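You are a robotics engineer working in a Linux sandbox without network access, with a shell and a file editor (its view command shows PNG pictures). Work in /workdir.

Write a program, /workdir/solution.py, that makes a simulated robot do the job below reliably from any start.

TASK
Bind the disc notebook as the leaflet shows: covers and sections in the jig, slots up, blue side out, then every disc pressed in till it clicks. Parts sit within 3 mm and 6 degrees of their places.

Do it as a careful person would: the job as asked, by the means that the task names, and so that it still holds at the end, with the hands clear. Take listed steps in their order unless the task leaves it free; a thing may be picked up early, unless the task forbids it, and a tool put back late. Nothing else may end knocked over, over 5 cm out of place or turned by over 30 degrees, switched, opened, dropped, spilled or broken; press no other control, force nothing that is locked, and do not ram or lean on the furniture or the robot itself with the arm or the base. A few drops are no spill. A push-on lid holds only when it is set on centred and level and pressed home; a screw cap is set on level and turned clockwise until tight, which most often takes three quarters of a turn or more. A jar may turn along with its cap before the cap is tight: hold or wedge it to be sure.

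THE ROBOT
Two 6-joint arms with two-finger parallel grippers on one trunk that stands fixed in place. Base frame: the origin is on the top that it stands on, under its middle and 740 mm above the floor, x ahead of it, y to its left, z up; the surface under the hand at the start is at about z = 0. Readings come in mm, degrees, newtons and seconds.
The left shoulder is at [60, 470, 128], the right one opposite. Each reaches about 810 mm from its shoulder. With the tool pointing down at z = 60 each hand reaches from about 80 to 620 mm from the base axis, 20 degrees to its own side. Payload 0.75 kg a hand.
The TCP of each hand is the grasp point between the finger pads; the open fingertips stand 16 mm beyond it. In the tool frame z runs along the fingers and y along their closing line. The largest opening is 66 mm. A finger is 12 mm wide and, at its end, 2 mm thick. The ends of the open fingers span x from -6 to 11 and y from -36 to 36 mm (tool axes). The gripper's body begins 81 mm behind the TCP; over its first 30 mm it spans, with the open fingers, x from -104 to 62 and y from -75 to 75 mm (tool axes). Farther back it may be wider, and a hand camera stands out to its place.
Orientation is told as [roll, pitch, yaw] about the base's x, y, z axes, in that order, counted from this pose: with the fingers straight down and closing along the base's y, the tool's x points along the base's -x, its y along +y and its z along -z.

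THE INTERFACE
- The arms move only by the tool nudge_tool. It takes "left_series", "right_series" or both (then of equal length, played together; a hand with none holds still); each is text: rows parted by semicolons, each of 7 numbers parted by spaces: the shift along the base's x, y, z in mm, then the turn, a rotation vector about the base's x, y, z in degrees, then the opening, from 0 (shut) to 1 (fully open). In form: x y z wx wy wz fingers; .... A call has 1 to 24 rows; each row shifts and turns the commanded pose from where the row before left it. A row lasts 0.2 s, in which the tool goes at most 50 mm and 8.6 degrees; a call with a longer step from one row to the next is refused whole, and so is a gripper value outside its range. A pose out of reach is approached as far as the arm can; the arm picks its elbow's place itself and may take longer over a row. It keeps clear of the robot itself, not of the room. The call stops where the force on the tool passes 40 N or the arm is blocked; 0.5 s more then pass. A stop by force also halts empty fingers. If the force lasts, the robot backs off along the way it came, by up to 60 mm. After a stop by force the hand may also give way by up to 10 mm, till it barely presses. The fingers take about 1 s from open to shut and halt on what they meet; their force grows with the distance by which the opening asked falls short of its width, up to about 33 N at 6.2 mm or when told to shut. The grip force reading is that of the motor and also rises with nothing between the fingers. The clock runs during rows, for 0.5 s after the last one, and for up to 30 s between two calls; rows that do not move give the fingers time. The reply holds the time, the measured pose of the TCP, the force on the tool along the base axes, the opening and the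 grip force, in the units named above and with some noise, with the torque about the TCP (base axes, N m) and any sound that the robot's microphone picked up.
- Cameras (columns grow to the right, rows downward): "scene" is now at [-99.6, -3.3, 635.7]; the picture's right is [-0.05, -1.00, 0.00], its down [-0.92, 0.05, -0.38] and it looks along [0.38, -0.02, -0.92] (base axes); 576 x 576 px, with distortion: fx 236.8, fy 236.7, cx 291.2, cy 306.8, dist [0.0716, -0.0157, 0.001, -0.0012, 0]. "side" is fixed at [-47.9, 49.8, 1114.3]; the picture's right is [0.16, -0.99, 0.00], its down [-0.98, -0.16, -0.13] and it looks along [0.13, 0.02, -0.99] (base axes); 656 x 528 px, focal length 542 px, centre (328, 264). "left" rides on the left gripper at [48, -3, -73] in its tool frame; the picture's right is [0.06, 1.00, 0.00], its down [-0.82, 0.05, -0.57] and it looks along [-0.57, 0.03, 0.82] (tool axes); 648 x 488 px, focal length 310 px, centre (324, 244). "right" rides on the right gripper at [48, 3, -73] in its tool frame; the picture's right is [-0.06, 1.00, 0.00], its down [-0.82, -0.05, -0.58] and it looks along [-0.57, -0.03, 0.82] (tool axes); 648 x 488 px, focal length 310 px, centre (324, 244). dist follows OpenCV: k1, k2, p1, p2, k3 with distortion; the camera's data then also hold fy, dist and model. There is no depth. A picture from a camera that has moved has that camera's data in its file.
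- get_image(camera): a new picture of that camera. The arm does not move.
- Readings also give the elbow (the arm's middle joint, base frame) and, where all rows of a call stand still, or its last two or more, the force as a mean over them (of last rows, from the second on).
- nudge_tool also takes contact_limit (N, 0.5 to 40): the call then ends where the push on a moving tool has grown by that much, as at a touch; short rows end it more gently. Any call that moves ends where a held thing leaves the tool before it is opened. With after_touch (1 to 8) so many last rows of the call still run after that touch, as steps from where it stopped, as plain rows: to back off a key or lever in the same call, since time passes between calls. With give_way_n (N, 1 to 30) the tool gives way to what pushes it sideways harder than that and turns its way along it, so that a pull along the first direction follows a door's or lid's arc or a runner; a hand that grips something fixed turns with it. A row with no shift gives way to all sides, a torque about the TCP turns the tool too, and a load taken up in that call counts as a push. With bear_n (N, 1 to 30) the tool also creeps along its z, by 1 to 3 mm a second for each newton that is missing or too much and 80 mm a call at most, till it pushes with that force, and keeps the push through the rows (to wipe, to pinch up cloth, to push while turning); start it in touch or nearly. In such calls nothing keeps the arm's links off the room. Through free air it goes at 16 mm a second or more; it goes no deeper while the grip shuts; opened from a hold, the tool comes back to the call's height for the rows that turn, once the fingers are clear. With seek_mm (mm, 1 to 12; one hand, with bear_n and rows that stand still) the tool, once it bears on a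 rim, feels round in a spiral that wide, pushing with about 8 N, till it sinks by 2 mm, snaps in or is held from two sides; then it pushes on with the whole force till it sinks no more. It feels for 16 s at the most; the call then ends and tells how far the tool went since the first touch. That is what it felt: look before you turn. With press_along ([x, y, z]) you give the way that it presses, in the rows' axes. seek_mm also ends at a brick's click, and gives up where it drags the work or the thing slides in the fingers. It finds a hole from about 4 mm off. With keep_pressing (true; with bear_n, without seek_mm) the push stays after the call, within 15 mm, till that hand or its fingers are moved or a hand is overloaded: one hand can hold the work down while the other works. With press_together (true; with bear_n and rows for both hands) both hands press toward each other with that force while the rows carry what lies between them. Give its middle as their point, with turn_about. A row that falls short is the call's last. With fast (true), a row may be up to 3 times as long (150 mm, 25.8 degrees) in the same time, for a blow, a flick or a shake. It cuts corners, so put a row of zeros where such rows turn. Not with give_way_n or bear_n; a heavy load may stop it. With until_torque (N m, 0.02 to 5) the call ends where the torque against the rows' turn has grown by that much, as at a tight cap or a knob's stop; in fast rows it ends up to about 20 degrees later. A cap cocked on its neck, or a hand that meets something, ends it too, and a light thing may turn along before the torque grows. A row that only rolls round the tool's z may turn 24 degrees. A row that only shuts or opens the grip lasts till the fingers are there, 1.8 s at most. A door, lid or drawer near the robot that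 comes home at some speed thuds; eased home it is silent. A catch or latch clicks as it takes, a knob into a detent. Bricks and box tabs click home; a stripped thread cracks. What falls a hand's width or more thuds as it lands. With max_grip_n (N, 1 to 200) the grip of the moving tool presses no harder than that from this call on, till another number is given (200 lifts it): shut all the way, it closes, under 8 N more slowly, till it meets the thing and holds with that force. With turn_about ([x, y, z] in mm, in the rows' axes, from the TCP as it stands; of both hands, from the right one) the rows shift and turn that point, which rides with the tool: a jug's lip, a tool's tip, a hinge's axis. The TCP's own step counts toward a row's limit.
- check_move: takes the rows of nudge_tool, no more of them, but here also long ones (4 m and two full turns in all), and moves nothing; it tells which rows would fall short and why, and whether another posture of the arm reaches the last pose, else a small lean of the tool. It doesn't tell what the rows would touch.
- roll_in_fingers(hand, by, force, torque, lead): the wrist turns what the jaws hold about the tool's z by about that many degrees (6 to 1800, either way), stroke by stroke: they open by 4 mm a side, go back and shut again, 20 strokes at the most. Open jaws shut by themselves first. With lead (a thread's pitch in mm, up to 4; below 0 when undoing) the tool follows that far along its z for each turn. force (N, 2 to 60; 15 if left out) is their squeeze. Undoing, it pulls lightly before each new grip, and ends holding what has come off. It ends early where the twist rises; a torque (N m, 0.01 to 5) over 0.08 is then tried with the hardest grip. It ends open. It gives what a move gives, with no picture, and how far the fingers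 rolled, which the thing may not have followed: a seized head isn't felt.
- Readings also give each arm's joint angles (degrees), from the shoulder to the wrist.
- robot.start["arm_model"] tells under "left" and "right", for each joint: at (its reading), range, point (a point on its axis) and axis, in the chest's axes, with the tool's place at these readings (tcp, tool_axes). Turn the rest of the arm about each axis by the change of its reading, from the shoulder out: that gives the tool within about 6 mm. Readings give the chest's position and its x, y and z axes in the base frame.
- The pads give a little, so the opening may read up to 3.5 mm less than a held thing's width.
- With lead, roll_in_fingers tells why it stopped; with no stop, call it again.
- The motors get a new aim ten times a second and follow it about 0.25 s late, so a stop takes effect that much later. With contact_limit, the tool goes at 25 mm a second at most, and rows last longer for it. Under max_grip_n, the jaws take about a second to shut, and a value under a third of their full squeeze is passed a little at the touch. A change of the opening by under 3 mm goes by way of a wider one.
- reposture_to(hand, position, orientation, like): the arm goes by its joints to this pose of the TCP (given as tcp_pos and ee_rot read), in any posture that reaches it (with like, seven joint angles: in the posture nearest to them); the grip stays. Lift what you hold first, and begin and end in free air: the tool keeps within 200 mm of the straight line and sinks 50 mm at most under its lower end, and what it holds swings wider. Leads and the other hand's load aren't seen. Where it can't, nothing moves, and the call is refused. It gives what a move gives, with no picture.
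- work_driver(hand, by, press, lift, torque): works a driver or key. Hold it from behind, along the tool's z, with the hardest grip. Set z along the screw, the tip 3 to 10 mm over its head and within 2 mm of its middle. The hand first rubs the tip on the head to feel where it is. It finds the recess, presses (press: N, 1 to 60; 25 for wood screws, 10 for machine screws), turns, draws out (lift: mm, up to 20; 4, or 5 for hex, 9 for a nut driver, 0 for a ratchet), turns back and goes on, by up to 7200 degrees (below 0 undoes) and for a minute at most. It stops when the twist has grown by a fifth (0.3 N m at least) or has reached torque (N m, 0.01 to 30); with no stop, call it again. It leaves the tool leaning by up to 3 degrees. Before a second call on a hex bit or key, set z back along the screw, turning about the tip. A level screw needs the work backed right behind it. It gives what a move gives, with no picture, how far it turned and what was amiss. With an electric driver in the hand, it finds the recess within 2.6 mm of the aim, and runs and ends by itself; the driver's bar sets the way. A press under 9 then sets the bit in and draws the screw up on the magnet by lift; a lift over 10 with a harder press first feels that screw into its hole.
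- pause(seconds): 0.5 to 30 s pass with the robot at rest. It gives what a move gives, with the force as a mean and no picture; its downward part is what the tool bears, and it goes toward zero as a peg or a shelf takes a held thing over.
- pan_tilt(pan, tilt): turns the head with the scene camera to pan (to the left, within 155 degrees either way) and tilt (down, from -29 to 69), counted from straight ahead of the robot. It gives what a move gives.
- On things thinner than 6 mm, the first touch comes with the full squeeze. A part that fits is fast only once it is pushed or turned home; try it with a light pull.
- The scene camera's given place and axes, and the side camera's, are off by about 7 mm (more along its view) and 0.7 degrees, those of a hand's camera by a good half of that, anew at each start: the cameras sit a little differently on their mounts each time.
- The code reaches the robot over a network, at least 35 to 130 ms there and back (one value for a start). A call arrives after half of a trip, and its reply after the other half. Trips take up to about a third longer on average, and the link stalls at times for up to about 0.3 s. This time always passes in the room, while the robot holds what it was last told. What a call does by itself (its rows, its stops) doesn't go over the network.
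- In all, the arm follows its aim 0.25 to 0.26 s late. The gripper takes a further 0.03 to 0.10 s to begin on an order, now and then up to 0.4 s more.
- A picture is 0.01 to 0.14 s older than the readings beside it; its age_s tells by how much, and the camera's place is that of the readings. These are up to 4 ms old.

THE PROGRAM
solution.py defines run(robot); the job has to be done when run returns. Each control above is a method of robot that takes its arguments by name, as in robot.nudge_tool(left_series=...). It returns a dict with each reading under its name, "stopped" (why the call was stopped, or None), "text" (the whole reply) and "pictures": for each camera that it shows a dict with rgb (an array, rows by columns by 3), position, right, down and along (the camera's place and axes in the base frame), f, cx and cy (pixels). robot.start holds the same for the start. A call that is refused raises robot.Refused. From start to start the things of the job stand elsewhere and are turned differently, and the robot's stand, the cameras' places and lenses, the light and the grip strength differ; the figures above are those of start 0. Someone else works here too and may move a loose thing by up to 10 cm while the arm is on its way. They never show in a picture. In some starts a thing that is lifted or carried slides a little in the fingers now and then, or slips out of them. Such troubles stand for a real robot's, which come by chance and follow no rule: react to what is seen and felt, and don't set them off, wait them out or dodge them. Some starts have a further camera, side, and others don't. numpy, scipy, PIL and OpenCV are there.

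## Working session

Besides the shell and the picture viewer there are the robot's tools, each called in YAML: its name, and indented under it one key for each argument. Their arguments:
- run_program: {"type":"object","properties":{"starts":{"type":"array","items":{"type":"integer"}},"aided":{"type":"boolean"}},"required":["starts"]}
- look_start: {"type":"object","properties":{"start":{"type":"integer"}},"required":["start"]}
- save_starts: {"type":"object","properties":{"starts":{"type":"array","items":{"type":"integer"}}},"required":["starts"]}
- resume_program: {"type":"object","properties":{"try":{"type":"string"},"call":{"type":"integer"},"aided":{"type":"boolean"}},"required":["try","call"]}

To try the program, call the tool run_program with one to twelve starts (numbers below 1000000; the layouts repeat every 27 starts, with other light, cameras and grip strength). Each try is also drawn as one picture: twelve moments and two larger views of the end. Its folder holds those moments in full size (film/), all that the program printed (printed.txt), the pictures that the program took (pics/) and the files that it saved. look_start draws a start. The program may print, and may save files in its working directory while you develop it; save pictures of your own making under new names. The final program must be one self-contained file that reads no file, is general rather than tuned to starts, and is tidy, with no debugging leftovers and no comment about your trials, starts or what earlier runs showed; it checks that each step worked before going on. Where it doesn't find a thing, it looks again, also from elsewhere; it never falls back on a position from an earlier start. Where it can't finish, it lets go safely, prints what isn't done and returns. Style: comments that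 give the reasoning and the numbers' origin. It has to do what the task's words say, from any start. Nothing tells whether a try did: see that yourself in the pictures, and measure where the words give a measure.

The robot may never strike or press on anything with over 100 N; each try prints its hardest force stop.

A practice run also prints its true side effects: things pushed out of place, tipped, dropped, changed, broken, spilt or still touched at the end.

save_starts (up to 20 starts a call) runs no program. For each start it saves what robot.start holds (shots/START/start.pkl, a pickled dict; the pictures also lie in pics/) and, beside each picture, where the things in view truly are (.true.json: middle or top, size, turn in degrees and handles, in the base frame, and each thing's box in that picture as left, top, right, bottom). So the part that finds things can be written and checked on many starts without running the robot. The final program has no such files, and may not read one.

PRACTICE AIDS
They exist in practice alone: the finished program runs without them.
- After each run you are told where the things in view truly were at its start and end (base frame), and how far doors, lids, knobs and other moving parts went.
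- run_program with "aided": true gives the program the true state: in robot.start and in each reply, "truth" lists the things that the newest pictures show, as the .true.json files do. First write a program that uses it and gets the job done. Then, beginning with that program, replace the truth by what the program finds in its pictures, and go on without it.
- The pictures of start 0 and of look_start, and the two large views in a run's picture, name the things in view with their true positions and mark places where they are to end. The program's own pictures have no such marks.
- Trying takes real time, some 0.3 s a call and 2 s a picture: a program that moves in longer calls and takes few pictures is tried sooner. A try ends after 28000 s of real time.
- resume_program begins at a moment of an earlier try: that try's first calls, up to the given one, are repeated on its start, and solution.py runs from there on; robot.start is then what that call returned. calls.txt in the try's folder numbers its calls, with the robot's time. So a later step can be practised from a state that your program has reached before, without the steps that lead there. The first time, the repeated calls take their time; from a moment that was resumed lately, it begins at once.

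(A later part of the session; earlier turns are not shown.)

```bash
cd /workdir && cat src/a_core.py src/e_job.py
```

```text
"""Bind the disc notebook: five sheets from the rack into the jig, then seven discs into their notches.

The head finds the jig, the rack and the disc stand. The arms' readings are off by more than a notch
allows (about 2 mm), so each arm is first calibrated by looking at the jig from several poses.
The hand on the rack's side then stacks the sheets, from the black cover to the blue one, while the
other hand's camera watches. That other hand then presses the discs in, each until it is heard to
click. Every part is sighted afresh before it is gripped, and checked once it is in place.
"""
import contextlib
import itertools
from collections import namedtuple

import cv2
import numpy as np
from scipy.optimize import least_squares, linear_sum_assignment
from scipy.spatial import ConvexHull
from scipy.spatial.transform import Rotation


class Unfinished(Exception):
    """A step could not be done; the message says which."""


class Blocked(Unfinished):
    """A move through what should have been free air was stopped."""


class Slipped(Unfinished):
    """What the hand held has left it."""


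# ------------------------------------------------------------------ geometry
# Millimetres and degrees throughout. A pose is a 4 x 4 matrix.

def turn(vector):
    return cv2.Rodrigues(np.radians(np.asarray(vector, float)))[0]


def turn_of(R):
    """Rotation vector of R (not meant for half turns)."""
    axis = np.array([R[2, 1] - R[1, 2], R[0, 2] - R[2, 0], R[1, 0] - R[0, 1]]) / 2
    sine = np.linalg.norm(axis)
    return axis * (np.degrees(np.arctan2(sine, (np.trace(R) - 1) / 2)) / max(sine, 1e-12))


def pose(position=(0, 0, 0), R=None):
    T = np.eye(4)
    T[:3, 3] = position
    if R is not None:
        T[:3, :3] = R
    return T


def upright(x, y, z, yaw):
    return pose((x, y, z), turn((0, 0, yaw)))


def twist(x):
    return pose(x[:3], turn(x[3:]))


def inverse(T):
    return pose(-T[:3, :3].T @ T[:3, 3], T[:3, :3].T)


def carry(T, points):
    return np.asarray(points, float) @ T[:3, :3].T + T[:3, 3]


def gap(A, B):
    """Shift and turn, in the outer frame, that take pose A to pose B."""
    return np.r_[B[:3, 3] - A[:3, 3], turn_of(B[:3, :3] @ A[:3, :3].T)]


def shifted(T, x):
    """Pose T shifted, and turned about its own origin, in the outer frame."""
    return pose(T[:3, 3] + x[:3], turn(x[3:]) @ T[:3, :3] if len(x) > 3 else T[:3, :3])


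def raised(T, dz):
    return shifted(T, (0, 0, dz))


def at_height(T, z):
    return raised(T, z - T[2, 3])


def yaw_of(T):
    return np.degrees(np.arctan2(T[1, 0], T[0, 0]))


def unit(v):
    v = np.asarray(v, float)
    return v / np.maximum(np.linalg.norm(v, axis=-1, keepdims=True), 1e-12)


def lattice(xs, ys, zs):
    return np.array(list(itertools.product(xs, ys, zs)), float)


def tool_pose(position, ahead, lean=0.0):
    """Fingers down with the camera looking toward `ahead`; `lean` swings the fingers that way too."""
    x = -unit([ahead[0], ahead[1], 0])
    z = np.array([0, 0, -1.0])
    y = np.cross(z, x)
    return pose(position, turn(-lean * y) @ np.column_stack([x, y, z]))


def tips_at(position, ahead, lean=0.0):
    """The same, but with the middle of the fingertips at `position`."""
    return tool_pose(position, ahead, lean) @ pose((-PAD_X, 0, -TIP))


# ---------------------------------------------------------------------- arms

JOINTS = [0, 1, 3, 4, 5, 6]         # the third of the seven listed joints is a dummy
FULL_OPENING = 66.0
TIP = 16.0                          # the fingertips stand this far beyond the TCP
PAD_X = 2.7                         # the middle of the fingertip, along the tool's x
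# Both in degrees for each joint, measured as the lag behind the aim in slow moves there and back:
# half the difference, and the mean for each mm that a degree of the joint lifts the tool.
DEAD_BAND = np.array([0.3, 0.68, 0.5, 0.18, 0.16, 0.25])
SAG = np.array([0, 0.105, 0.085, 0, 0, 0])


class Link:
    """The robot's interface, with the newest readings."""

    def __init__(self, robot):
        self.robot = robot
        self.now = robot.start
        self.clicks = 0

    def call(self, name, **arguments):
        reply = getattr(self.robot, name)(**arguments)
        self.clicks += any(word in str(reply.get('heard')) for word in ('snap', 'click'))
        if 'left_tcp_pos' in reply:
            self.now = reply
        return reply

    def picture(self, camera):
        return self.call('get_image', camera=camera)['pictures'][camera]


class Arm:
    """One arm, commanded in true poses.

    Two errors lie between a command and the fingers. Friction leaves each joint short of its
    aim by a dead band, which the readings show and `move` adds in advance. The joints' zeros are
    off, which only pictures show; `adjust` fills in `zeros` and `mount`.
    """

    def __init__(self, link, side):
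        self.link, self.side = link, side
        start = link.now
        model = start['arm_model'][side]
        chest = pose(start['chest position'], np.array(start['chest axes']).T)
        self.at = np.array(model['at'])[JOINTS]
        self.limits = np.array(model['range'])[JOINTS]
        self.points = carry(chest, np.array(model['point'])[JOINTS])
        self.axes = unit(np.array(model['axis'])[JOINTS] @ chest[:3, :3].T)
        left, _, right = np.linalg.svd(np.array(model['tool_axes']).T)
        self.tool_at = chest @ pose(model['tcp'], left @ right)
        self.zeros = np.zeros(6)
        self.mount = self.fitted_mount = inverse(self.read_pose()) @ camera_pose(start['pictures'][side])
        self.opening = FULL_OPENING
        self.held_width = 0.0
        # The motors' aim is plan + sag + slack. `bias` is the learnt part of the sag, and `slack`
        # swings across the dead band with the joint's direction.
        self.plan = self.joints()
        self.aim = self.joints()
        self.bias, self.slack = np.zeros(6), np.zeros(6)
        self.anchored = False

    def reading(self, name):
        return self.link.now[f'{self.side}_{name}']

    def read_pose(self):
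        roll, pitch, yaw = self.reading('ee_rot')
        R = turn((0, 0, yaw)) @ turn((0, pitch, 0)) @ turn((roll, 0, 0)) @ np.diag([-1.0, 1, -1])
        return pose(self.reading('tcp_pos'), R)

    def chain(self, q):
        """Tool pose and Jacobian (per degree) at joint angles q."""
        T, points, axes = np.eye(4), [], []
        for axis, point, angle in zip(self.axes, self.points, q - self.at):
            points.append(carry(T, point))
            axes.append(T[:3, :3] @ axis)
            R = turn(axis * angle)
            T = T @ pose(point - R @ point, R)
        T = T @ self.tool_at
        return T, np.vstack([np.radians(np.cross(axes, T[:3, 3] - np.array(points))).T, np.array(axes).T])

    def solve(self, T, q, low=-np.inf, high=np.inf):
        """Joint angles for tool pose T, on the same branch as q. At a bound, the tool's direction gives way."""
        q = np.clip(q, low, high)
        weights = np.array([1, 1, 1, 0.5, 0.5, 0.5])
        for _ in range(40):
            now, jacobian = self.chain(q)
            jacobian, miss = jacobian * weights[:, None], gap(now, T) * weights
            for _ in range(3):
                step = np.linalg.solve(jacobian.T @ jacobian + 1e-4 * np.eye(6), jacobian.T @ miss)
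                held = ((q <= low) & (step < 0)) | ((q >= high) & (step > 0))
                if not held.any():
                    break
                jacobian[:, held] = 0
            largest = np.abs(step).max()
            q = np.clip(q + step * min(1.0, 15 / max(largest, 1e-9)), low, high)
            if largest < 1e-3:
                break
        return q

    def joints_for(self, T, near=None):
        """The joint readings for a true tool pose, 4 degrees inside the limits and with the elbow bent.

        The posture is the one nearest to the readings `near`, by default the present one.
        """
        near = self.plan if near is None else near
        low, high = (self.limits + (4, -4)).T
        low[2] = 28.0       # the arm is straight at about 9
        return self.solve(T, near + self.zeros, low + self.zeros, high + self.zeros) - self.zeros

    def joints(self):
        # The pose is read more finely than the joint angles, so these are worked out from it.
        return self.solve(self.read_pose(), np.array(self.reading('joint angles'))[JOINTS])

    def pose(self):
        return self.chain(self.joints() + self.zeros)[0]

    def reaches(self, T, near=None):
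        return np.abs(gap(self.chain(self.joints_for(T, near) + self.zeros)[0], T)).max() < 0.1

    def loaded(self, q):
        """The aim under which the arm sags to joint angles q."""
        return q + self.bias + SAG * self.chain(q)[1][2]

    def anchor(self):
        """Set the motors' aim outright, in free air: rows only shift it, from a start that no reading tells."""
        T = raised(self.read_pose(), 6)     # about the sag
        try:
            self.link.call('reposture_to', hand=self.side, position=T[:3, 3].tolist(),
                           orientation=list(self.reading('ee_rot')), like=list(self.reading('joint angles')))
        except self.link.robot.Refused:
            return
        self.plan, self.slack, self.anchored = self.joints(), np.zeros(6), True
        self.aim = self.solve(T, self.plan)

    def rows(self, steps):
        text = '; '.join(' '.join(f'{v:.3f}' for v in (*step, self.opening / FULL_OPENING)) for step in steps)
        return {f'{self.side}_series': text}

    def clears(self, T):
        """Whether the robot would let the hand go to a pose: it stops short of its own body."""
        step = gap(self.chain(self.aim)[0], self.chain(self.loaded(self.joints_for(T)))[0])
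        return 'fall short' not in self.link.call('check_move', **self.rows([step]))['text']

    def send(self, aims):
        """Play a list of joint aims as rows. Returns False if the call was stopped or fell short."""
        steps, last = [], self.chain(self.aim)[0]
        for aim in aims:
            T = self.chain(aim)[0]
            step = gap(last, T)
            parts = int(max(np.linalg.norm(step[:3]) / 49, np.linalg.norm(step[3:]) / 8.4)) + 1
            steps += [step / parts] * parts
            last = T
        self.aim = aims[-1]
        for first in range(0, len(steps), 24):
            reply = self.link.call('nudge_tool', **self.rows(steps[first:first + 24]))
            done = not reply['stopped'] and 'out of reach' not in reply['text']
            if not done:
                # A stop puts the aim on the reading; a row that falls short leaves it where it got to.
                self.plan, self.slack, self.anchored = self.joints(), np.zeros(6), False
                self.aim = self.plan if reply['stopped'] else self.loaded(self.plan)
                break
        if self.reading('opening') < 0.4 * self.held_width or (self.held_width and 'left the tool' in reply['text']):
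            # The robot may tell of the loss only in the next call and stop that, so it is one that stands still.
            self.grip(12)
            raise Slipped(f'a part slipped out of the {self.side} hand')
        return done

    def aim_for(self, q):
        """The next aim on a planned path; a joint that turns back crosses its dead band first."""
        self.slack = np.clip(self.slack + 8 * (q - self.plan), -DEAD_BAND, DEAD_BAND)
        self.plan = q
        return self.loaded(q) + self.slack

    def planned(self):
        return self.chain(self.plan + self.zeros)[0]

    def line(self, goal, step):
        """Aims for a straight line to a true tool pose, eased at both ends."""
        here = self.planned()
        whole = gap(here, goal)
        count = int(1.3 * max(np.linalg.norm(whole[:3]) / step, np.linalg.norm(whole[3:]) / 7)) + 2
        parts = np.arange(1, count + 1) / count
        return [self.aim_for(self.joints_for(shifted(here, whole * part)))
                for part in 0.4 * parts + 0.3 * (1 - np.cos(np.pi * parts))]

    def push(self, *goals, step):
        """Go through true tool poses, `step` mm a row at most. Returns False if the call ended early."""
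        aims = [aim for goal in goals for aim in self.line(goal, step)]
        return self.send(aims + aims[-1:])

    def learn(self, share):
        """In free air, what the joints are short of the plan is more sag, of 2 degrees at most."""
        self.bias = np.clip(self.bias + share * (self.plan - self.joints()), -2, 2)

    def move(self, *goals, step=30.0):
        """Go through true tool poses in free air."""
        if not self.push(*goals, step=step):
            raise Blocked(f'the {self.side} hand was stopped on its way')
        self.learn(np.where(np.abs(self.slack) == DEAD_BAND, 0.7, 0.4))
        if not self.anchored and self.pose()[2, 3] > 190:
            self.anchor()

    def swing(self, goal, near):
        """Go to a pose by the joints, into the posture nearest to `near`; a long turn then stays in their range."""
        stations = np.linspace(self.plan, self.joints_for(goal, near), 5)[1:]
        self.move(*(self.chain(q + self.zeros)[0] for q in stations))

    def settle(self, goal, within=0.7):
        """Go to a pose exactly, in free air, ready to go on downward.

        A joint's lag repeats only if it always comes in from the same side, so each try backs
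        every joint off by a quarter degree and brings it in again, slowly. Height may be three
        times as far off as `within`.
        """
        q = self.joints_for(goal)
        down = np.linalg.solve(self.chain(q)[1], [0, 0, -1, 0, 0, 0])
        way = np.where(down < 0, -1, 1)
        back = q - 0.25 * way - 2 * down
        for gain in (1.0, 0.6, 0.5, 0.5, 0.5, 0.5):
            aims = self.line(self.chain(back + self.zeros)[0], 20)
            self.plan, self.slack = q, way * DEAD_BAND
            first, last = self.loaded(back) - self.slack, self.loaded(q) + self.slack
            done = self.send(aims + list(np.linspace(first, last, 6)) + [last])
            miss = gap(self.pose(), self.planned())
            if not done or (gain < 1 and np.linalg.norm(miss[:3]) > 8):
                raise Blocked(f'something held the {self.side} hand back')
            if np.linalg.norm(miss[:3] * (1, 1, 1 / 3)) < within and np.linalg.norm(miss[3:]) < 0.3 + 0.3 * within:
                return
            self.learn(gain)

    def lower(self, goal, step=6.0):
        """Go down to a pose where something may be in the way. Returns False if the hand is held up.

        The arm gives about 1 mm per newton, so stages of 18 mm keep the force low; in free air it
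        ends up to 6 mm off.
        """
        start = self.planned()
        whole = gap(start, goal)
        stages = int(np.linalg.norm(whole[:3]) / 18) + 1
        for part in np.arange(1, stages + 1) / stages:
            if not self.push(shifted(start, whole * part), step=step):
                return False
            if gap(self.pose(), self.planned())[:3] @ unit(whole[:3]) > 8:
< truncated lines 357-402 >
....centre[1]], [0, 0, 1]])
            self.rgb = cv2.undistort(self.rgb, K, np.array(picture['dist'], float))
        # The root evens out contrast between lit and shaded parts.
        self.soft = cv2.GaussianBlur(np.sqrt(self.rgb.astype(np.float32)), (0, 0), 0.6)
        self.hidden = np.zeros(self.rgb.shape[:2], bool)

    def project(self, points):
        local = (points - self.T[:3, 3]) @ self.T[:3, :3]
        return local[..., :2] / np.maximum(local[..., 2:], 1.0) * self.focal + self.centre

    def shows(self, pixels, margin=3):
        height, width = self.hidden.shape
        inside = (pixels > margin).all(-1) & (pixels < [width - 1 - margin, height - 1 - margin]).all(-1)
        return inside & ~at_pixels(self.hidden, pixels)

    def covered_by(self, bodies):
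        """Mask of the pixels on and just around convex bodies, each given by its corners."""
        mask = np.zeros(self.hidden.shape, np.uint8)
        for corners in bodies:
            cv2.fillConvexPoly(mask, cv2.convexHull(np.round(self.project(corners)).astype(np.int32)), 1)
        return cv2.dilate(mask, np.ones((9, 9))) > 0


def at_pixels(image, pixels):
    columns = np.clip(pixels[..., 0] + 0.5, 0, image.shape[1] - 1).astype(np.intp)
    rows = np.clip(pixels[..., 1] + 0.5, 0, image.shape[0] - 1).astype(np.intp)
    return image[rows, columns]


def between_pixels(image, pixels):
    pixels = pixels.astype(np.float32)
    return cv2.remap(image, pixels[..., 0], pixels[..., 1], cv2.INTER_LINEAR, borderMode=cv2.BORDER_REPLICATE)


def solid(corners):
    """A convex body as the planes that bound it."""
    return np.unique(np.round(ConvexHull(np.array(corners, float)).equations, 5), axis=0)


def box(xs, ys, zs):
    return solid(list(itertools.product(xs, ys, zs)))


def ring(radius, sides):
    """Corners of a closed polygon in the xy plane that stands for a circle."""
    angles = np.linspace(0, 2 * np.pi, sides + 1)
    return radius * (1 + 3.3 / sides ** 2) * np.column_stack([np.cos(angles), np.sin(angles), 0 * angles])


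def path(corners):
    return list(zip(corners, corners[1:]))


def placed(T, solids):
    return [planes @ inverse(T) for planes in solids]


def blocked(points, eye, solids):
    """Which points are hidden from the eye. The solids shrink a little so as not to hide their own edges."""
    result = np.zeros(len(points), bool)
    for planes in solids:
        height = points @ planes[:, :3].T + planes[:, 3] + 0.2
        slope = (eye - points) @ planes[:, :3].T
        crossing = -height / np.where(np.abs(slope) < 1e-9, 1e-9, slope)
        enters = np.where(slope <= -1e-9, crossing, 0).max(1)
        leaves = np.where(slope > -1e-9, crossing, 1).min(1)
        result |= np.maximum(enters, 0) < np.minimum(leaves, 1)
    return result


def clearance(points, solids):
    """How far, at least, the points stay outside the solids."""
    return min((points @ planes[:, :3].T + planes[:, 3]).max(1).min() for planes in solids)


class Shape:
    """A thing's edges, as points with directions, and the solids that make it up."""

    def __init__(self, edges, solids=(), spacing=4.0):
        points, directions, labels = [], [], []
        for label, (a, b) in enumerate(np.array(edges, float)):
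            count = max(2, min(int(np.linalg.norm(b - a) / spacing), 32))
            points += [a + (b - a) * (k + 1) / (count + 1) for k in range(count)]
            directions += [unit(b - a)] * count
            labels += [label] * count
        self.points, self.directions, self.labels = np.array(points), np.array(directions), np.array(labels)
        self.solids = list(solids)

    def outline(self, view, T, others=()):
        """The edge points that this view shows: their numbers, pixels and normals in the picture."""
        points = carry(T, self.points)
        pixels = view.project(points)
        seen = np.flatnonzero(view.shows(pixels))
        seen = seen[~blocked(points[seen], view.T[:3, 3], placed(T, self.solids) + list(others))]
        along = view.project(points[seen] + self.directions[seen] @ T[:3, :3].T) - pixels[seen]
        return seen, pixels[seen], unit(along[:, ::-1] * [1, -1])


def find_edges(view, pixels, normals, reach):
    """Offset along each normal to the strongest edge nearby, and that edge's contrast."""
    offsets = np.arange(-reach - 1, reach + 1.01, 0.5)
    line = pixels[:, None] + normals[:, None] * offsets[:, None]
    sideways = (normals[:, ::-1] * [1, -1])[:, None]
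    profile = sum(between_pixels(view.soft, line + k * sideways) for k in (-1.5, 0, 1.5)) / 3
    slope, offsets = np.linalg.norm(profile[:, 2:] - profile[:, :-2], axis=2), offsets[1:-1]
    peak = (slope[:, 1:-1] >= slope[:, 2:]) & (slope[:, 1:-1] > slope[:, :-2])
    best = np.argmax(peak * slope[:, 1:-1] * np.exp(-(offsets[1:-1] / reach) ** 2), 1)
    each = np.arange(len(pixels))
    before, top, after = (slope[each, best + k] for k in range(3))
    vertex = 0.25 * (before - after) / np.minimum(before - 2 * top + after, -1e-6)
    return offsets[best + 1] + np.clip(vertex, -0.5, 0.5), top * peak[each, best]


Fit = namedtuple('Fit', 'T share covariance')


def track(views, shape, T, spread, reaches=(6, 4, 3, 2, 2), others=(), prior=None):
    """Fit a shape's pose to the edges in the views.

    `spread` is how far the pose may lie from `prior` (by default the first guess T), along and
    about the shape's own axes. The fit holds the pose, the share of edge points that met an edge,
    and the pose's covariance on those axes for edges that are good to a pixel.
    """
    prior = T if prior is None else prior
    stiffness = 1 / np.asarray(spread, float) ** 2
    for reach in reaches:
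        matches = []
        for view in views:
            seen, pixels, normals = shape.outline(view, T, others)
            if len(seen):
                offsets, contrast = find_edges(view, pixels, normals, reach)
                matches.append((view, shape.points[seen], pixels + normals * offsets[:, None], normals, contrast))
        if not matches:
            return Fit(T, 0.0, np.diag(1 / stiffness))
        contrast = np.concatenate([m[4] for m in matches])

        def misses(at):
            return np.concatenate([((v.project(carry(at, p)) - q) * n).sum(1) for v, p, q, n, _ in matches])

        for _ in range(4):
            miss = misses(T)
            jacobian = np.array([misses(T @ twist(1e-3 * e)) - miss for e in np.eye(6)]).T / 1e-3
            # Faint edges (wood grain) count little, and far ones hardly at all.
            weight = np.clip(contrast / 0.6, 0, 1) ** 2 / (1 + (3 * miss / reach) ** 2) ** 2
            drift = gap(np.eye(4), inverse(prior) @ T)
            covariance = np.linalg.inv(jacobian.T @ (jacobian * weight[:, None]) + np.diag(stiffness))
            T = T @ twist(-covariance @ (jacobian.T @ (weight * miss) + stiffness * drift))
    return Fit(T, float(np.mean((np.abs(misses(T)) < 0.8) & (contrast > 0.25))), covariance)


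# ------------------------------------------------------------------- the job

TRAVEL = 235.0      # TCP height for long moves: over the sheets, and the hand's body over the leaflet (265 mm)
CARRY = TOP + 22    # a carried sheet's lower edge
GRIP_DEPTH = 25.0   # how far the fingertips reach down a sheet: well past its notches, 11 mm deep
BITE = 24.0         # how far they reach over the edge of a fallen sheet
TURNING = 325.0     # TCP height at which a sheet held by a corner can be turned any way above the others
DISC_OPENING = 31   # clears a disc that leans 11 mm aside in its pocket, and the neighbours, 40 mm off
ROOMY = 168.0       # from this far off the base's axis the hand fits over a disc with little or no tilt
# The lean keeps the wrist within reach when a sheet is held high over the jig.
SHEET_GRIP = tips_at((0, 0, -GRIP_DEPTH), (-1, 0), 18)


def on_edge(quarters):
    """A sheet turned in its plane by so many quarter turns, with the middle of its lower edge at the origin."""
    middle = pose((0, 0, SHEET_HALF if quarters % 2 else SHEET_HEIGHT / 2), turn((0, -90 * quarters, 0)))
    return middle @ pose((0, 0, SHEET_HEIGHT / 2))


def edge_grip(quarters, along, lean):
    """The tool's pose on the upper edge of such a sheet, `along` it from -1 at one corner to 1 at the other."""
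    half, height = (SHEET_HEIGHT / 2, 2 * SHEET_HALF) if quarters % 2 else (SHEET_HALF, SHEET_HEIGHT)
    return tips_at((along * (half - BITE), 0, height - BITE), (-1, 0), lean)


def disc_grip(lean=0.0):
    """The fingertips go 2 mm past a disc's middle, and so stay 5 mm above the sheets."""
    return tips_at((0, 0, -2), (0, 1), lean)


class Bench:
    """The two arms and what is known of the things on the table.

    The jig's frame is turned so that its x points to the rack's end of it, and the rack's x points
    the same way.
    """

    def __init__(self, robot):
        self.link = Link(robot)
        self.arms = {side: Arm(self.link, side) for side in ('left', 'right')}
        self.sightings = []
        self.jig = self.rack = self.stand = self.bays = self.sheet_side = self.disc_side = None
        self.front = None                       # the side of the jig (+1 or -1 along y) that blue will face
        self.watch = np.eye(4)                  # corrects the watching hand's camera to the jig
        self.stacked = []
        self.pockets = list(range(len(POCKETS)))
        self.bound = []
        self.slid = np.zeros(3)                 # how far the hand has slid the stand
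        self.pack = np.zeros(2)                 # the white section's top edge in the jig's frame, as last seen
        self.source = None                      # the tool's pose where the held part was taken, and its lift
        self.last_pocket = None

    @property
    def sheet_arm(self):
        return self.arms[self.sheet_side]

    @property
    def disc_arm(self):
        return self.arms[self.disc_side]

    @property
    def outward(self):
        """The jig's side (+1 or -1 along y) that is away from the robot."""
        return np.sign(self.jig[0, 1])

    def at_jig(self, position, ahead, lean=0.0):
        """A tool pose given in the jig's frame."""
        return self.jig @ tool_pose(position, ahead, lean)

    def rise(self, arm):
        """Straight up, until the hand and what it holds are above the sheets."""
        arm.move(raised(arm.planned(), max(TRAVEL - 12 - arm.planned()[2, 3], 0)), step=20)

    def park(self, arm):
        """Up, then out to the arm's own side, where it hides nothing from the head."""
        if arm.planned()[2, 3] < TRAVEL - 20:
            self.rise(arm)
        arm.swing(tool_pose((260, 440 if arm.side == 'left' else -440, TRAVEL + 30), (1, 0)), arm.at)

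    def head_views(self):
        """The head's view straight ahead and, for as long as the caller goes on, to the sides."""
        for pan, tilt in ((0, 68), (30, 68), (-30, 68), (0, 55), (60, 68), (-60, 68)):
            if np.abs(np.subtract(self.link.now['head pan, tilt'], (pan, tilt))).max() > 2:
                self.link.call('pan_tilt', pan=pan, tilt=tilt)
            yield View(self.link.picture('scene'))

    def survey(self):
        """Find the jig, the rack and the stand, and share out the work between the arms."""
        for arm in self.arms.values():
            arm.anchor()
            self.park(arm)
        best = [(0.0,)] * 3     # for each of them, its best match as a share of a sure one, and what was found
        for view in self.head_views():
            jig = jig_candidates(view)[0]
            rack, bays, coloured = find_rack(view, list(SHEETS))
            stand, red = find_stand([view], self.pockets)
            found = (edge_evidence(view, JIG, jig) / 0.5, jig), (coloured / 0.55, rack, bays), (red / 0.8, stand)
            best = [max(pair, key=lambda item: item[0]) for pair in zip(best, found)]
            note('survey', [item[0] for item in found], bays)
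            if min(item[0] for item in best) > 1:
                break
        if min(item[0] for item in best) < 0.6:
            raise Unfinished('the jig, the sheets and the discs were not all found')
        (_, jig), (_, self.rack, self.bays), (_, self.stand) = best
        self.jig = upright(*jig[:2, 3], 0, yaw_of(jig))
        self.sheet_side, self.disc_side = ('left', 'right')[::1 if self.rack[1, 3] > self.stand[1, 3] else -1]
        if carry(inverse(self.jig), self.rack[:3, 3])[0] < 0:
            self.jig = self.jig @ upright(0, 0, 0, 180)
        if self.rack[:3, 0] @ self.jig[:3, 0] < 0:
            self.rack = self.rack @ upright(0, 0, 0, 180)
            self.bays = {colour: -bay for colour, bay in self.bays.items()}

    def sight_jig(self, arm, goal):
        """Look at the jig from a pose, and keep the sighting if its edges fit."""
        arm.move(goal)
        view = arm.look()
        fit = lock_on_jig(view, self.jig)
        note('sight', fit.share)
        if fit.share > 0.68:
            self.sightings.append((arm.side, arm.joints(), inverse(view.T) @ fit.T, fit.covariance))

    def calibrate(self, arm, end, first_picture):
        """Look at the jig from several poses over the arm's own end of it (+1 or -1 along x)."""
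        pictures = [first_picture, self.link.picture(arm.side)]
        arm.move(self.at_jig((end * 150, 0, TRAVEL + 15), (-end, 0)), step=45)
        pictures.append(self.link.picture(arm.side))
        arm.move(self.at_jig((end * 90, 0, 220), (-end, 0)))
        pictures.append(self.link.picture(arm.side))
        arm.mount = arm.fitted_mount = fit_mount(pictures, arm.mount)
        outward = self.outward
        # Place along and across the jig, height, swing to the side and lean: like the poses of the work.
        looks = [self.at_jig((end * along, outward * across, z), (-end, outward * sideways), lean)
                 for along, across, z, sideways, lean in
                 ((90, 0, 220, 0, 0), (110, 30, 190, -0.25, 10), (70, 0, 175, 0.25, -8), (140, 15, 190, 0, 24),
                  (60, 20, 185, -0.1, 0), (85, 0, 175, 0.1, 5))]
        if arm is self.disc_arm:
            looks += [self.at_jig((end * along, outward * across, z), (0, outward))
                      for along, across, z in ((40, 0, 200), (-40, 10, 180), (0, 25, 170))]
        for rise in (0, 12, 24):
            for goal in looks:
                self.sight_jig(arm, raised(goal, rise))
            while self.sightings:
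                self.jig, misfit = adjust(self.arms, self.sightings, self.jig)
                note('jig', self.jig[:2, 3], yaw_of(self.jig), misfit, arm.zeros, gap(arm.fitted_mount, arm.mount))
                if misfit.max() < 2.5:
                    break
                del self.sightings[np.argmax(misfit)]
            if sum(side == arm.side for side, *_ in self.sightings) >= len(looks) - 1:
                arm.move(self.at_jig((end * 200, outward * 15, 230), (-end, 0)))
                return
        raise Unfinished(f'the {arm.side} hand did not get a clear sight of the jig')
```

```bash
cd /workdir && sed -n 352,405p src/a_core.py && cat src/b_things.py
```

```text
        stages = int(np.linalg.norm(whole[:3]) / 18) + 1
        for part in np.arange(1, stages + 1) / stages:
            if not self.push(shifted(start, whole * part), step=step):
                return False
            if gap(self.pose(), self.planned())[:3] @ unit(whole[:3]) > 8:
                return False
        return True

    def grip(self, opening):
        self.opening, self.held_width = opening, 0.0
        self.send([self.aim] * 3)
        return self.reading('opening')

    def limit_grip(self, force):
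        self.link.call('nudge_tool', **self.rows([np.zeros(6)]), max_grip_n=force)

    def take(self, thickness):
        """Shut the fingers and say whether they hold something this thick (the pads give up to 3.5 mm)."""
        width = self.grip(0)
        if max(0.6, thickness - 3.5) <= width <= thickness + 1:
            self.held_width = width
        return self.held_width > 0

    def solids(self):
        """What the fingers hide from another camera."""
        return placed(self.pose(), [solid(corners) for corners in finger_corners(self.reading('opening'))])

    def look(self):
        """A picture from the hand's camera, placed by the calibrated arm, with the fingers masked."""
        view = View(self.link.picture(self.side), self.pose() @ self.mount)
        view.hidden = view.covered_by(carry(self.pose(), finger_corners(self.reading('opening'))))
        return view


# ------------------------------------------------------------------ pictures

def camera_pose(picture):
    left, _, right = np.linalg.svd(np.column_stack([picture[k] for k in ('right', 'down', 'along')]))
    return pose(picture['position'], left @ right)


class View:
    """A picture with its camera. `hidden` marks pixels that must not be used."""

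    def __init__(self, picture, T=None):
        self.T = camera_pose(picture) if T is None else T
        self.focal = np.array([picture['f'], picture.get('fy', picture['f'])])
        self.centre = np.array([picture['cx'], picture['cy']]) - 0.5
        self.rgb = np.asarray(picture['rgb'])
        if picture.get('dist') is not None and np.any(picture['dist']):
            K = np.array([[self.focal[0], 0, self.centre[0]], [0, self.focal[1], self.centre[1]], [0, 0, 1]])
            self.rgb = cv2.undistort(self.rgb, K, np.array(picture['dist'], float))
        # The root evens out contrast between lit and shaded parts.
        self.soft = cv2.GaussianBlur(np.sqrt(self.rgb.astype(np.float32)), (0, 0), 0.6)

# -------------------------------------------------------------------- things
# Sizes are measured on the parts themselves. The jig's frame lies on the table under its middle:
# x along the slot, y across it, z up.

PLATE = (125.0, 45.0, 10.0)         # half length, half width and top of the jig's base plate
SLOT = (89.8, 12.6, 53.0)           # half length, half width and top of the slot's straight part
MOUTH = (94.7, 17.5, 65.5)          # the same where the lead-ins end, at the jig's top
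WALL = (101.6, 24.5)                # half length and half width over the walls
SCREWS = np.array([(a * 114.2, b * 31.9, 11.6) for a in (1, -1) for b in (1, -1)])
SCREW_RADIUS = 4.0
FLOOR = 12.0                        # the slot's floor

SHEET_HALF, SHEET_HEIGHT = 89.0, 100.0
NOTCHES = 25.0 * np.arange(-3, 4)   # the seven slots along a sheet's top edge
# The leaflet's steps 2 to 6, from the back of the notebook to its front, with their thickness.
SHEETS = {'black': 2.0, 'yellow': 6.0, 'white': 6.0, 'pink': 6.0, 'blue': 2.0}
TOP = FLOOR + SHEET_HEIGHT          # the sheets' top edges, in the jig and in the rack alike
RACK_PITCH = 45.0                   # the spacing of the rack's bays
RACK_PLATE = (69.5, 114.5, 11.0)    # half length, half width and top of the rack's base plate
FIN = (59.6, 7.75, 41.5)            # half length, width and top of the fins, which stand 1 mm off their sheet

DISC_RADIUS, DISC_THICKNESS = 18.0, 5.0
DISC_HEIGHT, SEAT = 32.0, TOP + 7   # a disc's middle in the stand, and at the bottom of a notch
# The stand's pockets: a row of four and a row of three, with the discs' axes along the rows.
POCKETS = np.array([(x, -35.0, DISC_HEIGHT) for x in (-60, -20, 20, 60)]
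                   + [(x, 35.0, DISC_HEIGHT) for x in (-40, 0, 40)])
STAND = (84.7, 62.0, 12.0)          # half length, half width and top of the stand's plate
FRAME = ((8.0, 20.0), (3.2, 15.8))  # half width and half length of a pocket's frame, outside and inside
FRAME_TOP = 21.0


def jig_shape():
    (px, py, pz), (sx, sy, sz), (mx, my, top), (wx, wy) = PLATE, SLOT, MOUTH, WALL
    edges, solids = [], [box((-px, px), (-py, py), (0, pz))]
    for a in (1, -1):
        solids.append(solid([(a * x, y, z) for y in (wy, -wy)
                             for x, z in ((sx, pz), (wx, pz), (wx, top), (mx, top), (sx, sz))]))
        solids.append(solid([(x, a * y, z) for x in (sx, -sx)
                             for y, z in ((sy, pz), (wy, pz), (wy, top), (my, top), (sy, sz))]))
        edges += [[(a * x, -y, z), (a * x, y, z)]
                  for x, y, z in (PLATE, (wx, wy, top), (mx, wy, top), (wx, wy, pz), (sx, wy, sz))]
        edges += [[(-x, a * y, z), (x, a * y, z)] for x, y, z in (PLATE, (sx, wy, top), (sx, my, top), (wx, wy, pz))]
        for b in (1, -1):
            corners = [(wx, wy, pz), (wx, wy, top), (mx, wy, top), (sx, wy, sz), (sx, wy, top), (sx, my, top),
                       SLOT, (sx, sy, sz - 20)]
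            edges += path(np.array(corners) * (a, b, 1))
    for screw in SCREWS:
        edges += path(screw + ring(SCREW_RADIUS, 8))
    return Shape(edges, solids)


def finger_shape():
    """The outline of the open fingers, in the tool frame: tip, far edge and near edge."""
    edges = []
    for s in (-1, 1):
        edges += [[(7.75, s * 33, TIP), (-2.3, s * 33, TIP)], [(-2.3, s * 33, TIP), (-9.5, s * 33, TIP - 45)],
                  [(7.75, s * 34, TIP), (13.5, s * 39.3, TIP - 22)]]
    return Shape(edges, spacing=1.0)


def finger_corners(opening):
    """The corners of the two tapering fingers, in the tool frame."""
    # A finger's extent along the tool's x, and outward from its pad, at its tip and at its root.
    sections = [((-2.3, 7.75), (0, 1.5), TIP), ((-25, 29), (0, 21), TIP - 80)]
    return np.array([[(x, s * (opening / 2 + y), z) for xs, ys, z in sections for x in xs for y in ys]
                     for s in (1, -1)])


def sheet_parts(colour, middle=0.0, top=0.0):
    """A sheet's edges and solids, with the middle of its slotted edge at y = middle and z = top."""
    faces, bottom = (middle - SHEETS[colour] / 2, middle + SHEETS[colour] / 2), top - SHEET_HEIGHT
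    edges, stops = [], np.r_[-SHEET_HALF, NOTCHES, SHEET_HALF]
    for y in faces:
        edges += [[(a + 1, y, top), (b - 1, y, top)] for a, b in zip(stops, stops[1:])]
        edges += path([(-SHEET_HALF, y, top - 3), (-SHEET_HALF, y, bottom), (SHEET_HALF, y, bottom),
                       (SHEET_HALF, y, top - 3)])
    return edges, [box((-SHEET_HALF, SHEET_HALF), faces, (bottom, top))]


def block_parts(blocks):
    """The top outlines and the solids of boxes, each given by its spans along x, y and z."""
    edges = [edge for xs, ys, zs in blocks for edge in path(lattice(xs, ys, zs[1:])[[0, 1, 3, 2, 0]].tolist())]
    return edges, [box(*block) for block in blocks]


def rack_shape(bays, colours):
    """The rack (bays: each colour's bay number) with the sheets of the given colours in it."""
    (px, py, pz), (fx, width, fz) = RACK_PLATE, FIN
    blocks = [((-px, px), (-py, py), (0, pz))]
    for colour, side in itertools.product(bays, (1, -1)):
        inner = RACK_PITCH * bays[colour] + side * (SHEETS[colour] / 2 + 1)
        blocks.append(((-fx, fx), (inner, inner + side * width), (pz, fz)))
    edges, solids = block_parts(blocks)
    for colour in colours:
        sheet_edges, sheet_solids = sheet_parts(colour, RACK_PITCH * bays[colour], TOP)
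        solids += sheet_solids
        if SHEETS[colour] > 3:      # the thin covers lean by 2 degrees, to either side
            edges += sheet_edges
    return Shape(edges, solids, spacing=5.0)


def disc_solid(T):
    """A disc about the x axis of a pose."""
    circle, half = np.roll(ring(DISC_RADIUS, 16), 1, axis=1), (DISC_THICKNESS / 2, 0, 0)
    return solid(carry(T, np.r_[circle + half, circle - half]))


def stand_shape(pockets):
    """The stand, with discs in the given pockets."""
    px, py, pz = STAND
    frames = [((x - a, x + a), (y - b, y + b), (pz, FRAME_TOP)) for x, y, _ in POCKETS for a, b in FRAME]
    edges, solids = block_parts([((-px, px), (-py, py), (0, pz))] + frames)
    return Shape(edges, solids + [disc_solid(pose(middle)) for middle in POCKETS[pockets]])


JIG = jig_shape()
DISC_CROWN = lattice([0], (-8, -4, 0, 4, 8), (11, 14))           # points within a disc, clear of the stand
SHEET = {colour: Shape(*sheet_parts(colour), spacing=3.0) for colour in SHEETS}
TABS = lattice(np.r_[-84, NOTCHES[1:] - 12.5, 84], [0], [0])      # a sheet's top edge between its notches
FACE = lattice(np.linspace(-SHEET_HALF, SHEET_HALF, 20), [0], np.linspace(-SHEET_HEIGHT, 0, 12))
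FINGERS = finger_shape()
GRIPPER_BODY = lattice((-104, 62), (-75, 75), (-220, -81))       # its corners, in the tool frame
HAND_CAMERA = lattice((25, 75), (-25, 25), (-120, -68))
```

```bash
cd /workdir && cat src/f_sheets.py src/z_run.py
```

```text
    # ---------------------------------------------------------------- sheets

    def in_rack(self):
        return [colour for colour in SHEETS if colour not in self.stacked]

    def bay(self, colour):
        return self.rack @ pose((0, RACK_PITCH * self.bays[colour], TOP))

    def over_rack(self, y):
        """The tool's pose for looking along the sheets in the rack, from y across it."""
        return self.rack @ tool_pose((60, y, TOP + 83), (-1, 0))

    def seek_rack(self):
        """Find the rack again, from the head, after someone has moved it."""
        self.park(self.sheet_arm)
        for view in self.head_views():
            rack, _, fit = find_rack(view, self.in_rack(), self.bays, (self.rack, 120, 40))
            note('seek rack', rack[:2, 3], yaw_of(rack), fit)
            if fit > 0.35:
                self.rack = rack
                break
        self.sheet_arm.move(self.rack @ tool_pose((60, 0, TRAVEL), (-1, 0)), step=45)

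    def sight_rack(self, bay, aside):
        """Look into the rack from `aside` mm to both sides of a bay, and fit its pose. Returns the two views."""
        arm, left = self.sheet_arm, self.in_rack()
        arm.opening = FULL_OPENING
        for _ in range(4):
            views = []
            for y in (aside, -aside):
                arm.move(self.over_rack(RACK_PITCH * bay + y))
                views.append(arm.look())
            for shift, angle in ((24, 8), (110, 32)):
                starts = [find_rack(view, left, self.bays, (self.rack, shift, angle))[0] for view in views]
                fit = best_track(views, rack_shape(self.bays, left), starts + [self.rack], (6, 6, 0.7, 0.3, 0.3, 3),
                                 (3, 3, 0, 0, 0, 1), 0.75, tries=10)
                if fit.share > 0.65:        # the many parallel edges give a wrong pose a share of up to a half
                    break
            note('rack', fit.T[:3, 3], yaw_of(fit.T), fit.share)
            if fit.share > 0.48:
                self.rack = upright(*fit.T[:2, 3], 0, yaw_of(fit.T))
                return views
            self.seek_rack()
        raise Unfinished('the rack was not found')

    def read_rack(self):
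        """Tell from close by which sheet stands in which bay, and which way the blue side faces."""
        both = self.sight_rack(0, 25)
        solids = placed(self.rack, rack_shape(self.bays, SHEETS).solids)
        face = lattice(np.arange(-80, 81, 10), [3.5], (-15, -25, -35))

        def inward(bay):
            return -1 if bay > 0 else 1

        def match(views, colour, bay, points):
            return colour_at(views, colour, carry(self.rack, points * (1, inward(bay), 1) + (0, RACK_PITCH * bay, TOP)),
                             solids)

        # The blue cover's inside is as pale as the white section, so the top edges count as well.
        scores = [[match(both, colour, bay, face) + match(both, colour, bay, TABS) for bay in range(-2, 3)]
                  for colour in SHEETS]
        self.bays = dict(zip(SHEETS, (linear_sum_assignment(scores, maximize=True)[1] - 2).tolist()))
        # From 70 mm aside, the face shows over its neighbour even if the cover leans away.
        bay = self.bays['blue']
        self.sheet_arm.move(self.over_rack(RACK_PITCH * bay + 70 * inward(bay)))
        blue = match([self.sheet_arm.look()], 'blue', bay, face)
        self.front = inward(bay) if blue > 0.4 else -inward(bay)
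        note('front', self.front, blue, self.bays, np.array(scores).ravel())

    def sight_sheet(self, colour, aside):
        """A sheet's pose in the rack, stood upright, or None if it is not there."""
        views = self.sight_rack(self.bays[colour], aside)
        # In its bay a sheet can lean by 2 degrees and slide lengthwise.
        starts = [self.bay(colour) @ pose((x, y, 0), turn((-0.6 * y, 0, 0)))
                  for x, y in ((0, 0), (0, 2.5), (0, -2.5), (15, 0), (-15, 0))]
        others = placed(self.rack, rack_shape(self.bays, [c for c in self.in_rack() if c != colour]).solids)
        fit = best_track(views, SHEET[colour], starts, (4, 3, 0.7, 2, 0.3, 0.7), (2, 2, 0, 1, 0, 0.3), 0.8,
                         others, tries=10, prior=self.bay(colour))
        match = colour_at(views, colour, carry(fit.T, TABS))
        note(colour, gap(np.eye(4), inverse(self.bay(colour)) @ fit.T), fit.share, match)
        return upright(*fit.T[:2, 3], TOP, yaw_of(fit.T)) if fit.share > 0.48 and match > 0.3 else None

    def hover_over_sheet(self, colour):
        """Bring the open fingers just above a sheet in the rack. Returns the pose in which to grip it."""
        arm = self.sheet_arm
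        for aside in (18, 26, 12, 34):
            sheet = self.sight_sheet(colour, aside)
            if sheet is None:
                continue
            arm.opening = 36            # passes between the neighbours, 45 mm to either side
            arm.move(raised(sheet, GRIP_DEPTH + 42) @ SHEET_GRIP)
            arm.settle(raised(sheet, GRIP_DEPTH + 14) @ SHEET_GRIP, 1.0)
            # One last look, in case the rack has been moved meanwhile.
            fit = track([arm.look()], rack_shape(self.bays, self.in_rack()), self.rack, (1.5, 1.5, 1, 0.5, 0.5, 0.7))
            note('last look', gap(self.rack, fit.T), fit.share)
            if fit.share > 0.5:
                return sheet @ SHEET_GRIP
            arm.move(raised(sheet, 90) @ SHEET_GRIP)
        raise Unfinished(f'the {colour} sheet was not found')

    def take_sheet(self, colour):
        arm = self.sheet_arm
        for _ in range(3):
            grip = self.hover_over_sheet(colour)
            if arm.lower(grip, step=10) and arm.take(SHEETS[colour]):
                note('taken', gap(grip, arm.pose()), arm.held_width)
                self.source = grip, CARRY - FLOOR
                arm.move(raised(grip, 45), raised(grip, CARRY - FLOOR), step=25)
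                return
            note('missed', arm.reading('opening'))
            arm.grip(36)
            arm.move(raised(grip, 90))
        raise Unfinished(f'the {colour} sheet could not be gripped')

    def take_post(self):
        """Put the disc hand where its camera sees the jig's front, and tie that camera to the jig."""
        arm, side = self.disc_arm, self.front
        arm.move(self.at_jig((-200, 150 * side, 230), (4, -3 * side), 10),
                 self.at_jig((-200, 150 * side, 115), (4, -3 * side), 27))
        fit = best_track([arm.look()], JIG, [self.jig], (3, 3, 3, 0.4, 0.4, 0.4), (2.5, 2.5, 2.5, 0.3, 0.3, 0.3), 0.8,
                         tries=20, prior=self.jig)
        note('post', gap(self.jig, fit.T), fit.share)
        self.watch = self.jig @ inverse(fit.T) if fit.share > 0.5 else np.eye(4)

    def watching(self):
        view = self.disc_arm.look()
        view.T = self.watch @ view.T
        return view

    def watch_sheet(self, view, colour, expected, starts, spread, kicks):
        """Track a sheet at the jig in a picture from the watching hand."""
        others = self.sheet_arm.solids() + placed(self.jig, JIG.solids)
        return best_track([view], SHEET[colour], starts, spread, kicks, 0.85, others, tries=25, prior=expected)

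    def shows_face(self, view, colour):
        """Whether the foremost sheet in the jig has this colour, judged above the jig's wall."""
        face = lattice(np.arange(-70, 71, 10), [0], (-18, -26, -34))
        return colour_at([view], colour, carry(self.in_slot(0, FLOOR), face)) > 0.35

    def sheet_grip(self, colour, grip):
        """The tool's pose on the held sheet as it is now: it can slide and turn between the pads."""
        view, expected = self.watching(), self.sheet_arm.pose() @ inverse(grip)
        for shifts in ([0], (0, -15, 15, -30, 30, -45, 45)):
            starts = [expected @ twist((x, 0, -slide, 0, tilt, 0))
                      for x, slide, tilt in lattice(shifts, (0, 7, 14, 21), (0, -6, 6))]
            fit = self.watch_sheet(view, colour, expected, starts, (10, 0.8, 10, 0.8, 10, 0.8), (5, 0, 5, 0, 5, 0))
            if fit.share > 0.7:
                break
        change = gap(np.eye(4), inverse(expected) @ fit.T)
        note('in hand', change, fit.share)
        return inverse(twist(change * (1, 0, 1, 0, 1, 0))) @ grip if fit.share > 0.6 else grip

    def in_slot(self, y, z, lean=0.0):
        """A sheet's pose with its lower edge at y (toward the front) and z, leaning back by `lean`."""
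        return self.jig @ pose((0, self.front * y, z), turn((self.front * lean, 0, 0))) @ pose((0, 0, SHEET_HEIGHT))

    def insert_sheet(self, colour):
        """Carry the held sheet to the jig and set it in front of the others."""
        arm, thickness, grip = self.sheet_arm, SHEETS[colour], SHEET_GRIP
        behind = sum(SHEETS[c] for c in self.stacked)
        tight, room = behind + thickness / 2 - SLOT[1], 2 * SLOT[1] - behind - thickness
        if behind:
            # It is let go where the rear fingertip is still above the sheets behind it.
            y, lean, drop = tight + min(0.7 * room, 6.5), 0.7, GRIP_DEPTH + 1
        else:
            # The first cover is too thin to stand, so it is left leaning on the rear wall.
            y, lean, drop = tight + 4.5, 3.5, 2
        # Across first and then along the slot, which keeps well away from the robot's post.
        along = max(carry(inverse(self.jig), arm.pose()[:3, 3])[0], 150)
        above = self.in_slot(tight + 9, CARRY)
        arm.move(above @ pose((along, 0, 0)) @ grip, above @ grip, step=25)
        for _ in range(3):
            grip = self.sheet_grip(colour, grip)
            arm.settle(self.in_slot(tight + 9, TOP + 8) @ grip, 1.0)
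            if arm.lower(self.in_slot(tight + 8, TOP - 14) @ grip, 9):
                arm.move(self.in_slot(y + 1, MOUTH[2] + 16) @ grip, step=12)
                grip = self.sheet_grip(colour, grip)
                arm.settle(self.in_slot(y, MOUTH[2] + 7) @ grip)
                depth = carry(grip, (PAD_X, 0, TIP))[2] + GRIP_DEPTH if behind else 0
                if arm.lower(self.in_slot(y, FLOOR + drop - depth, lean) @ grip):
                    note('lowered', gap(arm.planned(), arm.pose()), arm.reading('contact_force'))
                    self.stacked.append(colour)
                    arm.grip(thickness + 7)
                    arm.move(raised(arm.planned(), GRIP_DEPTH + 22), step=10)
                    return
            note('held up')
            arm.move(raised(arm.planned(), CARRY - carry(arm.planned() @ inverse(grip), (0, 0, -SHEET_HEIGHT))[2]),
                     above @ grip, step=15)
        raise Unfinished(f'the {colour} sheet would not go into the jig')

    def square_up(self, y):
        """Pinch the sheets in the jig together, which stands them upright with their middle at y."""
        arm = self.sheet_arm
        pinch = self.in_slot(y, FLOOR) @ SHEET_GRIP
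        arm.opening = FULL_OPENING
        arm.move(raised(pinch, 50))
        arm.lower(raised(pinch, 8), 9)
        arm.settle(pinch, 0.5)
        arm.grip(0)
        note('pinch', arm.reading('opening'), gap(pinch, arm.pose()))
        arm.grip(sum(SHEETS[c] for c in self.stacked) + 24)
        arm.move(raised(pinch, 55), step=12)

    def press_sheet(self, top):
        """Push down a sheet that has stuck, with the shut fingertips across its top edge. Returns the height felt."""
        arm = self.sheet_arm
        x, y, _ = carry(inverse(self.jig) @ top, (12.5, 0, 0))
        press = self.jig @ tips_at((x, y, TOP), (0, self.outward))
        height = top[2, 3] - TOP + 15
        arm.opening = 0
        arm.move(raised(arm.planned(), height), raised(press, height + 10))
        arm.settle(raised(press, height))
        arm.push(raised(press, -16), step=4)        # about 12 N
        felt = carry(arm.pose(), (PAD_X, 0, TIP))[2]
        note('felt', felt)
        arm.move(raised(press, 45), step=12)
        return felt

    def seat_sheet(self, colour):
        """Square up the pack, and see that its newest sheet is down and leaves the way in free."""
        pack = sum(SHEETS[c] for c in self.stacked)
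        middle = 0.0 if len(self.stacked) == len(SHEETS) else pack / 2 - SLOT[1] + 0.8
        y = middle + (pack - SHEETS[colour]) / 2
        felt_down = False
        for _ in range(5):
            if len(self.stacked) > 1:
                self.square_up(middle)
            starts = [self.in_slot(y + dy, FLOOR + dz, lean) for dy, lean in ((0, 0), (3, 6), (0, -5))
                      for dz in (0, 8, 18)]
            view = self.watching()
            fit = self.watch_sheet(view, colour, self.in_slot(y, FLOOR), starts, (1.5, 4, 5, 4, 1, 0.5),
                                   (0, 2, 4, 2, 0, 0))
            seen = fit.share > 0.57 and self.shows_face(view, colour)
            _, top_y, top_z = carry(inverse(self.jig), fit.T[:3, 3])
            note('seated', self.front * top_y - y, top_z, fit.share, seen)
            tr(self, 'cover', 0); tr(self, 'section', 0)
            # The camera gives the height to about 3 mm; where it is in doubt, the touch decides.
            if seen and top_z > TOP + (8 if felt_down else 3.5):
                felt_down = self.press_sheet(fit.T) < TOP + 3
            elif seen and (self.front * top_y < y + 5 or colour == 'blue'):
                return
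            elif len(self.stacked) == 1:
                self.square_up(middle - 2)
        raise Unfinished(f'the {colour} sheet does not stand in its place')

    def centre_pack(self):
        """Stand the white section over the slot's middle, since the discs take their places from it."""
        arm, aim = self.sheet_arm, 0.0
        for attempt in range(4):
            arm.opening = FULL_OPENING
            arm.move(self.at_jig((85, 0, 190), (-1, 0)))
            (_, y), fit = find_pack(arm.look(), self.jig, self.front, self.pack)
            y *= self.front
            note('pack', y, fit)
            if fit > 0.4 and abs(y) < 1.3 + 0.3 * attempt:
                return
            aim = np.clip(aim - 0.3 * y, -2.5, 2.5)
            self.square_up(aim)

    def place_sheet(self, colour):
        """Bring a sheet from the rack into the jig, starting afresh if the hand is stopped or loses it."""
        arm, lost = self.sheet_arm, False
        for _ in range(6):
            try:
                if not arm.held_width:
                    (self.recover_sheet if lost else self.take_sheet)(colour)
                if arm.held_width:
                    self.insert_sheet(colour)
            except Blocked:
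                note('blocked')
                self.rise(arm)
            except Slipped:
                note('slipped')
                print(f'The {colour} sheet slipped out of the hand.')
                lost = True
                self.rise(arm)
                if self.shows_face(self.watching(), colour):        # it has dropped into the jig
                    self.stacked.append(colour)
            if colour in self.stacked:
                return
        raise Unfinished(f'the {colour} sheet could not be brought into the jig')

    def stack_sheets(self):
        for colour in self.in_rack():
            self.place_sheet(colour)
            self.seat_sheet(colour)
            checkpoint(self, colour)
        self.centre_pack()
        self.park(self.sheet_arm)
        checkpoint(self, 'centred')


def run(robot):
    bench = Bench(robot)
    try:
        bench.bind()
    except (Unfinished, robot.Refused) as trouble:
        print(f'Not done: {trouble}. Sheets not in the jig: {", ".join(bench.in_rack()) or "none"}; '
              f'discs not pressed in: {len(NOTCHES) - len(bench.bound)}.')
    else:
        print('The notebook is bound: five sheets in order, blue side out, and seven discs clicked in.')
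    finally:
        bench.withdraw()
```

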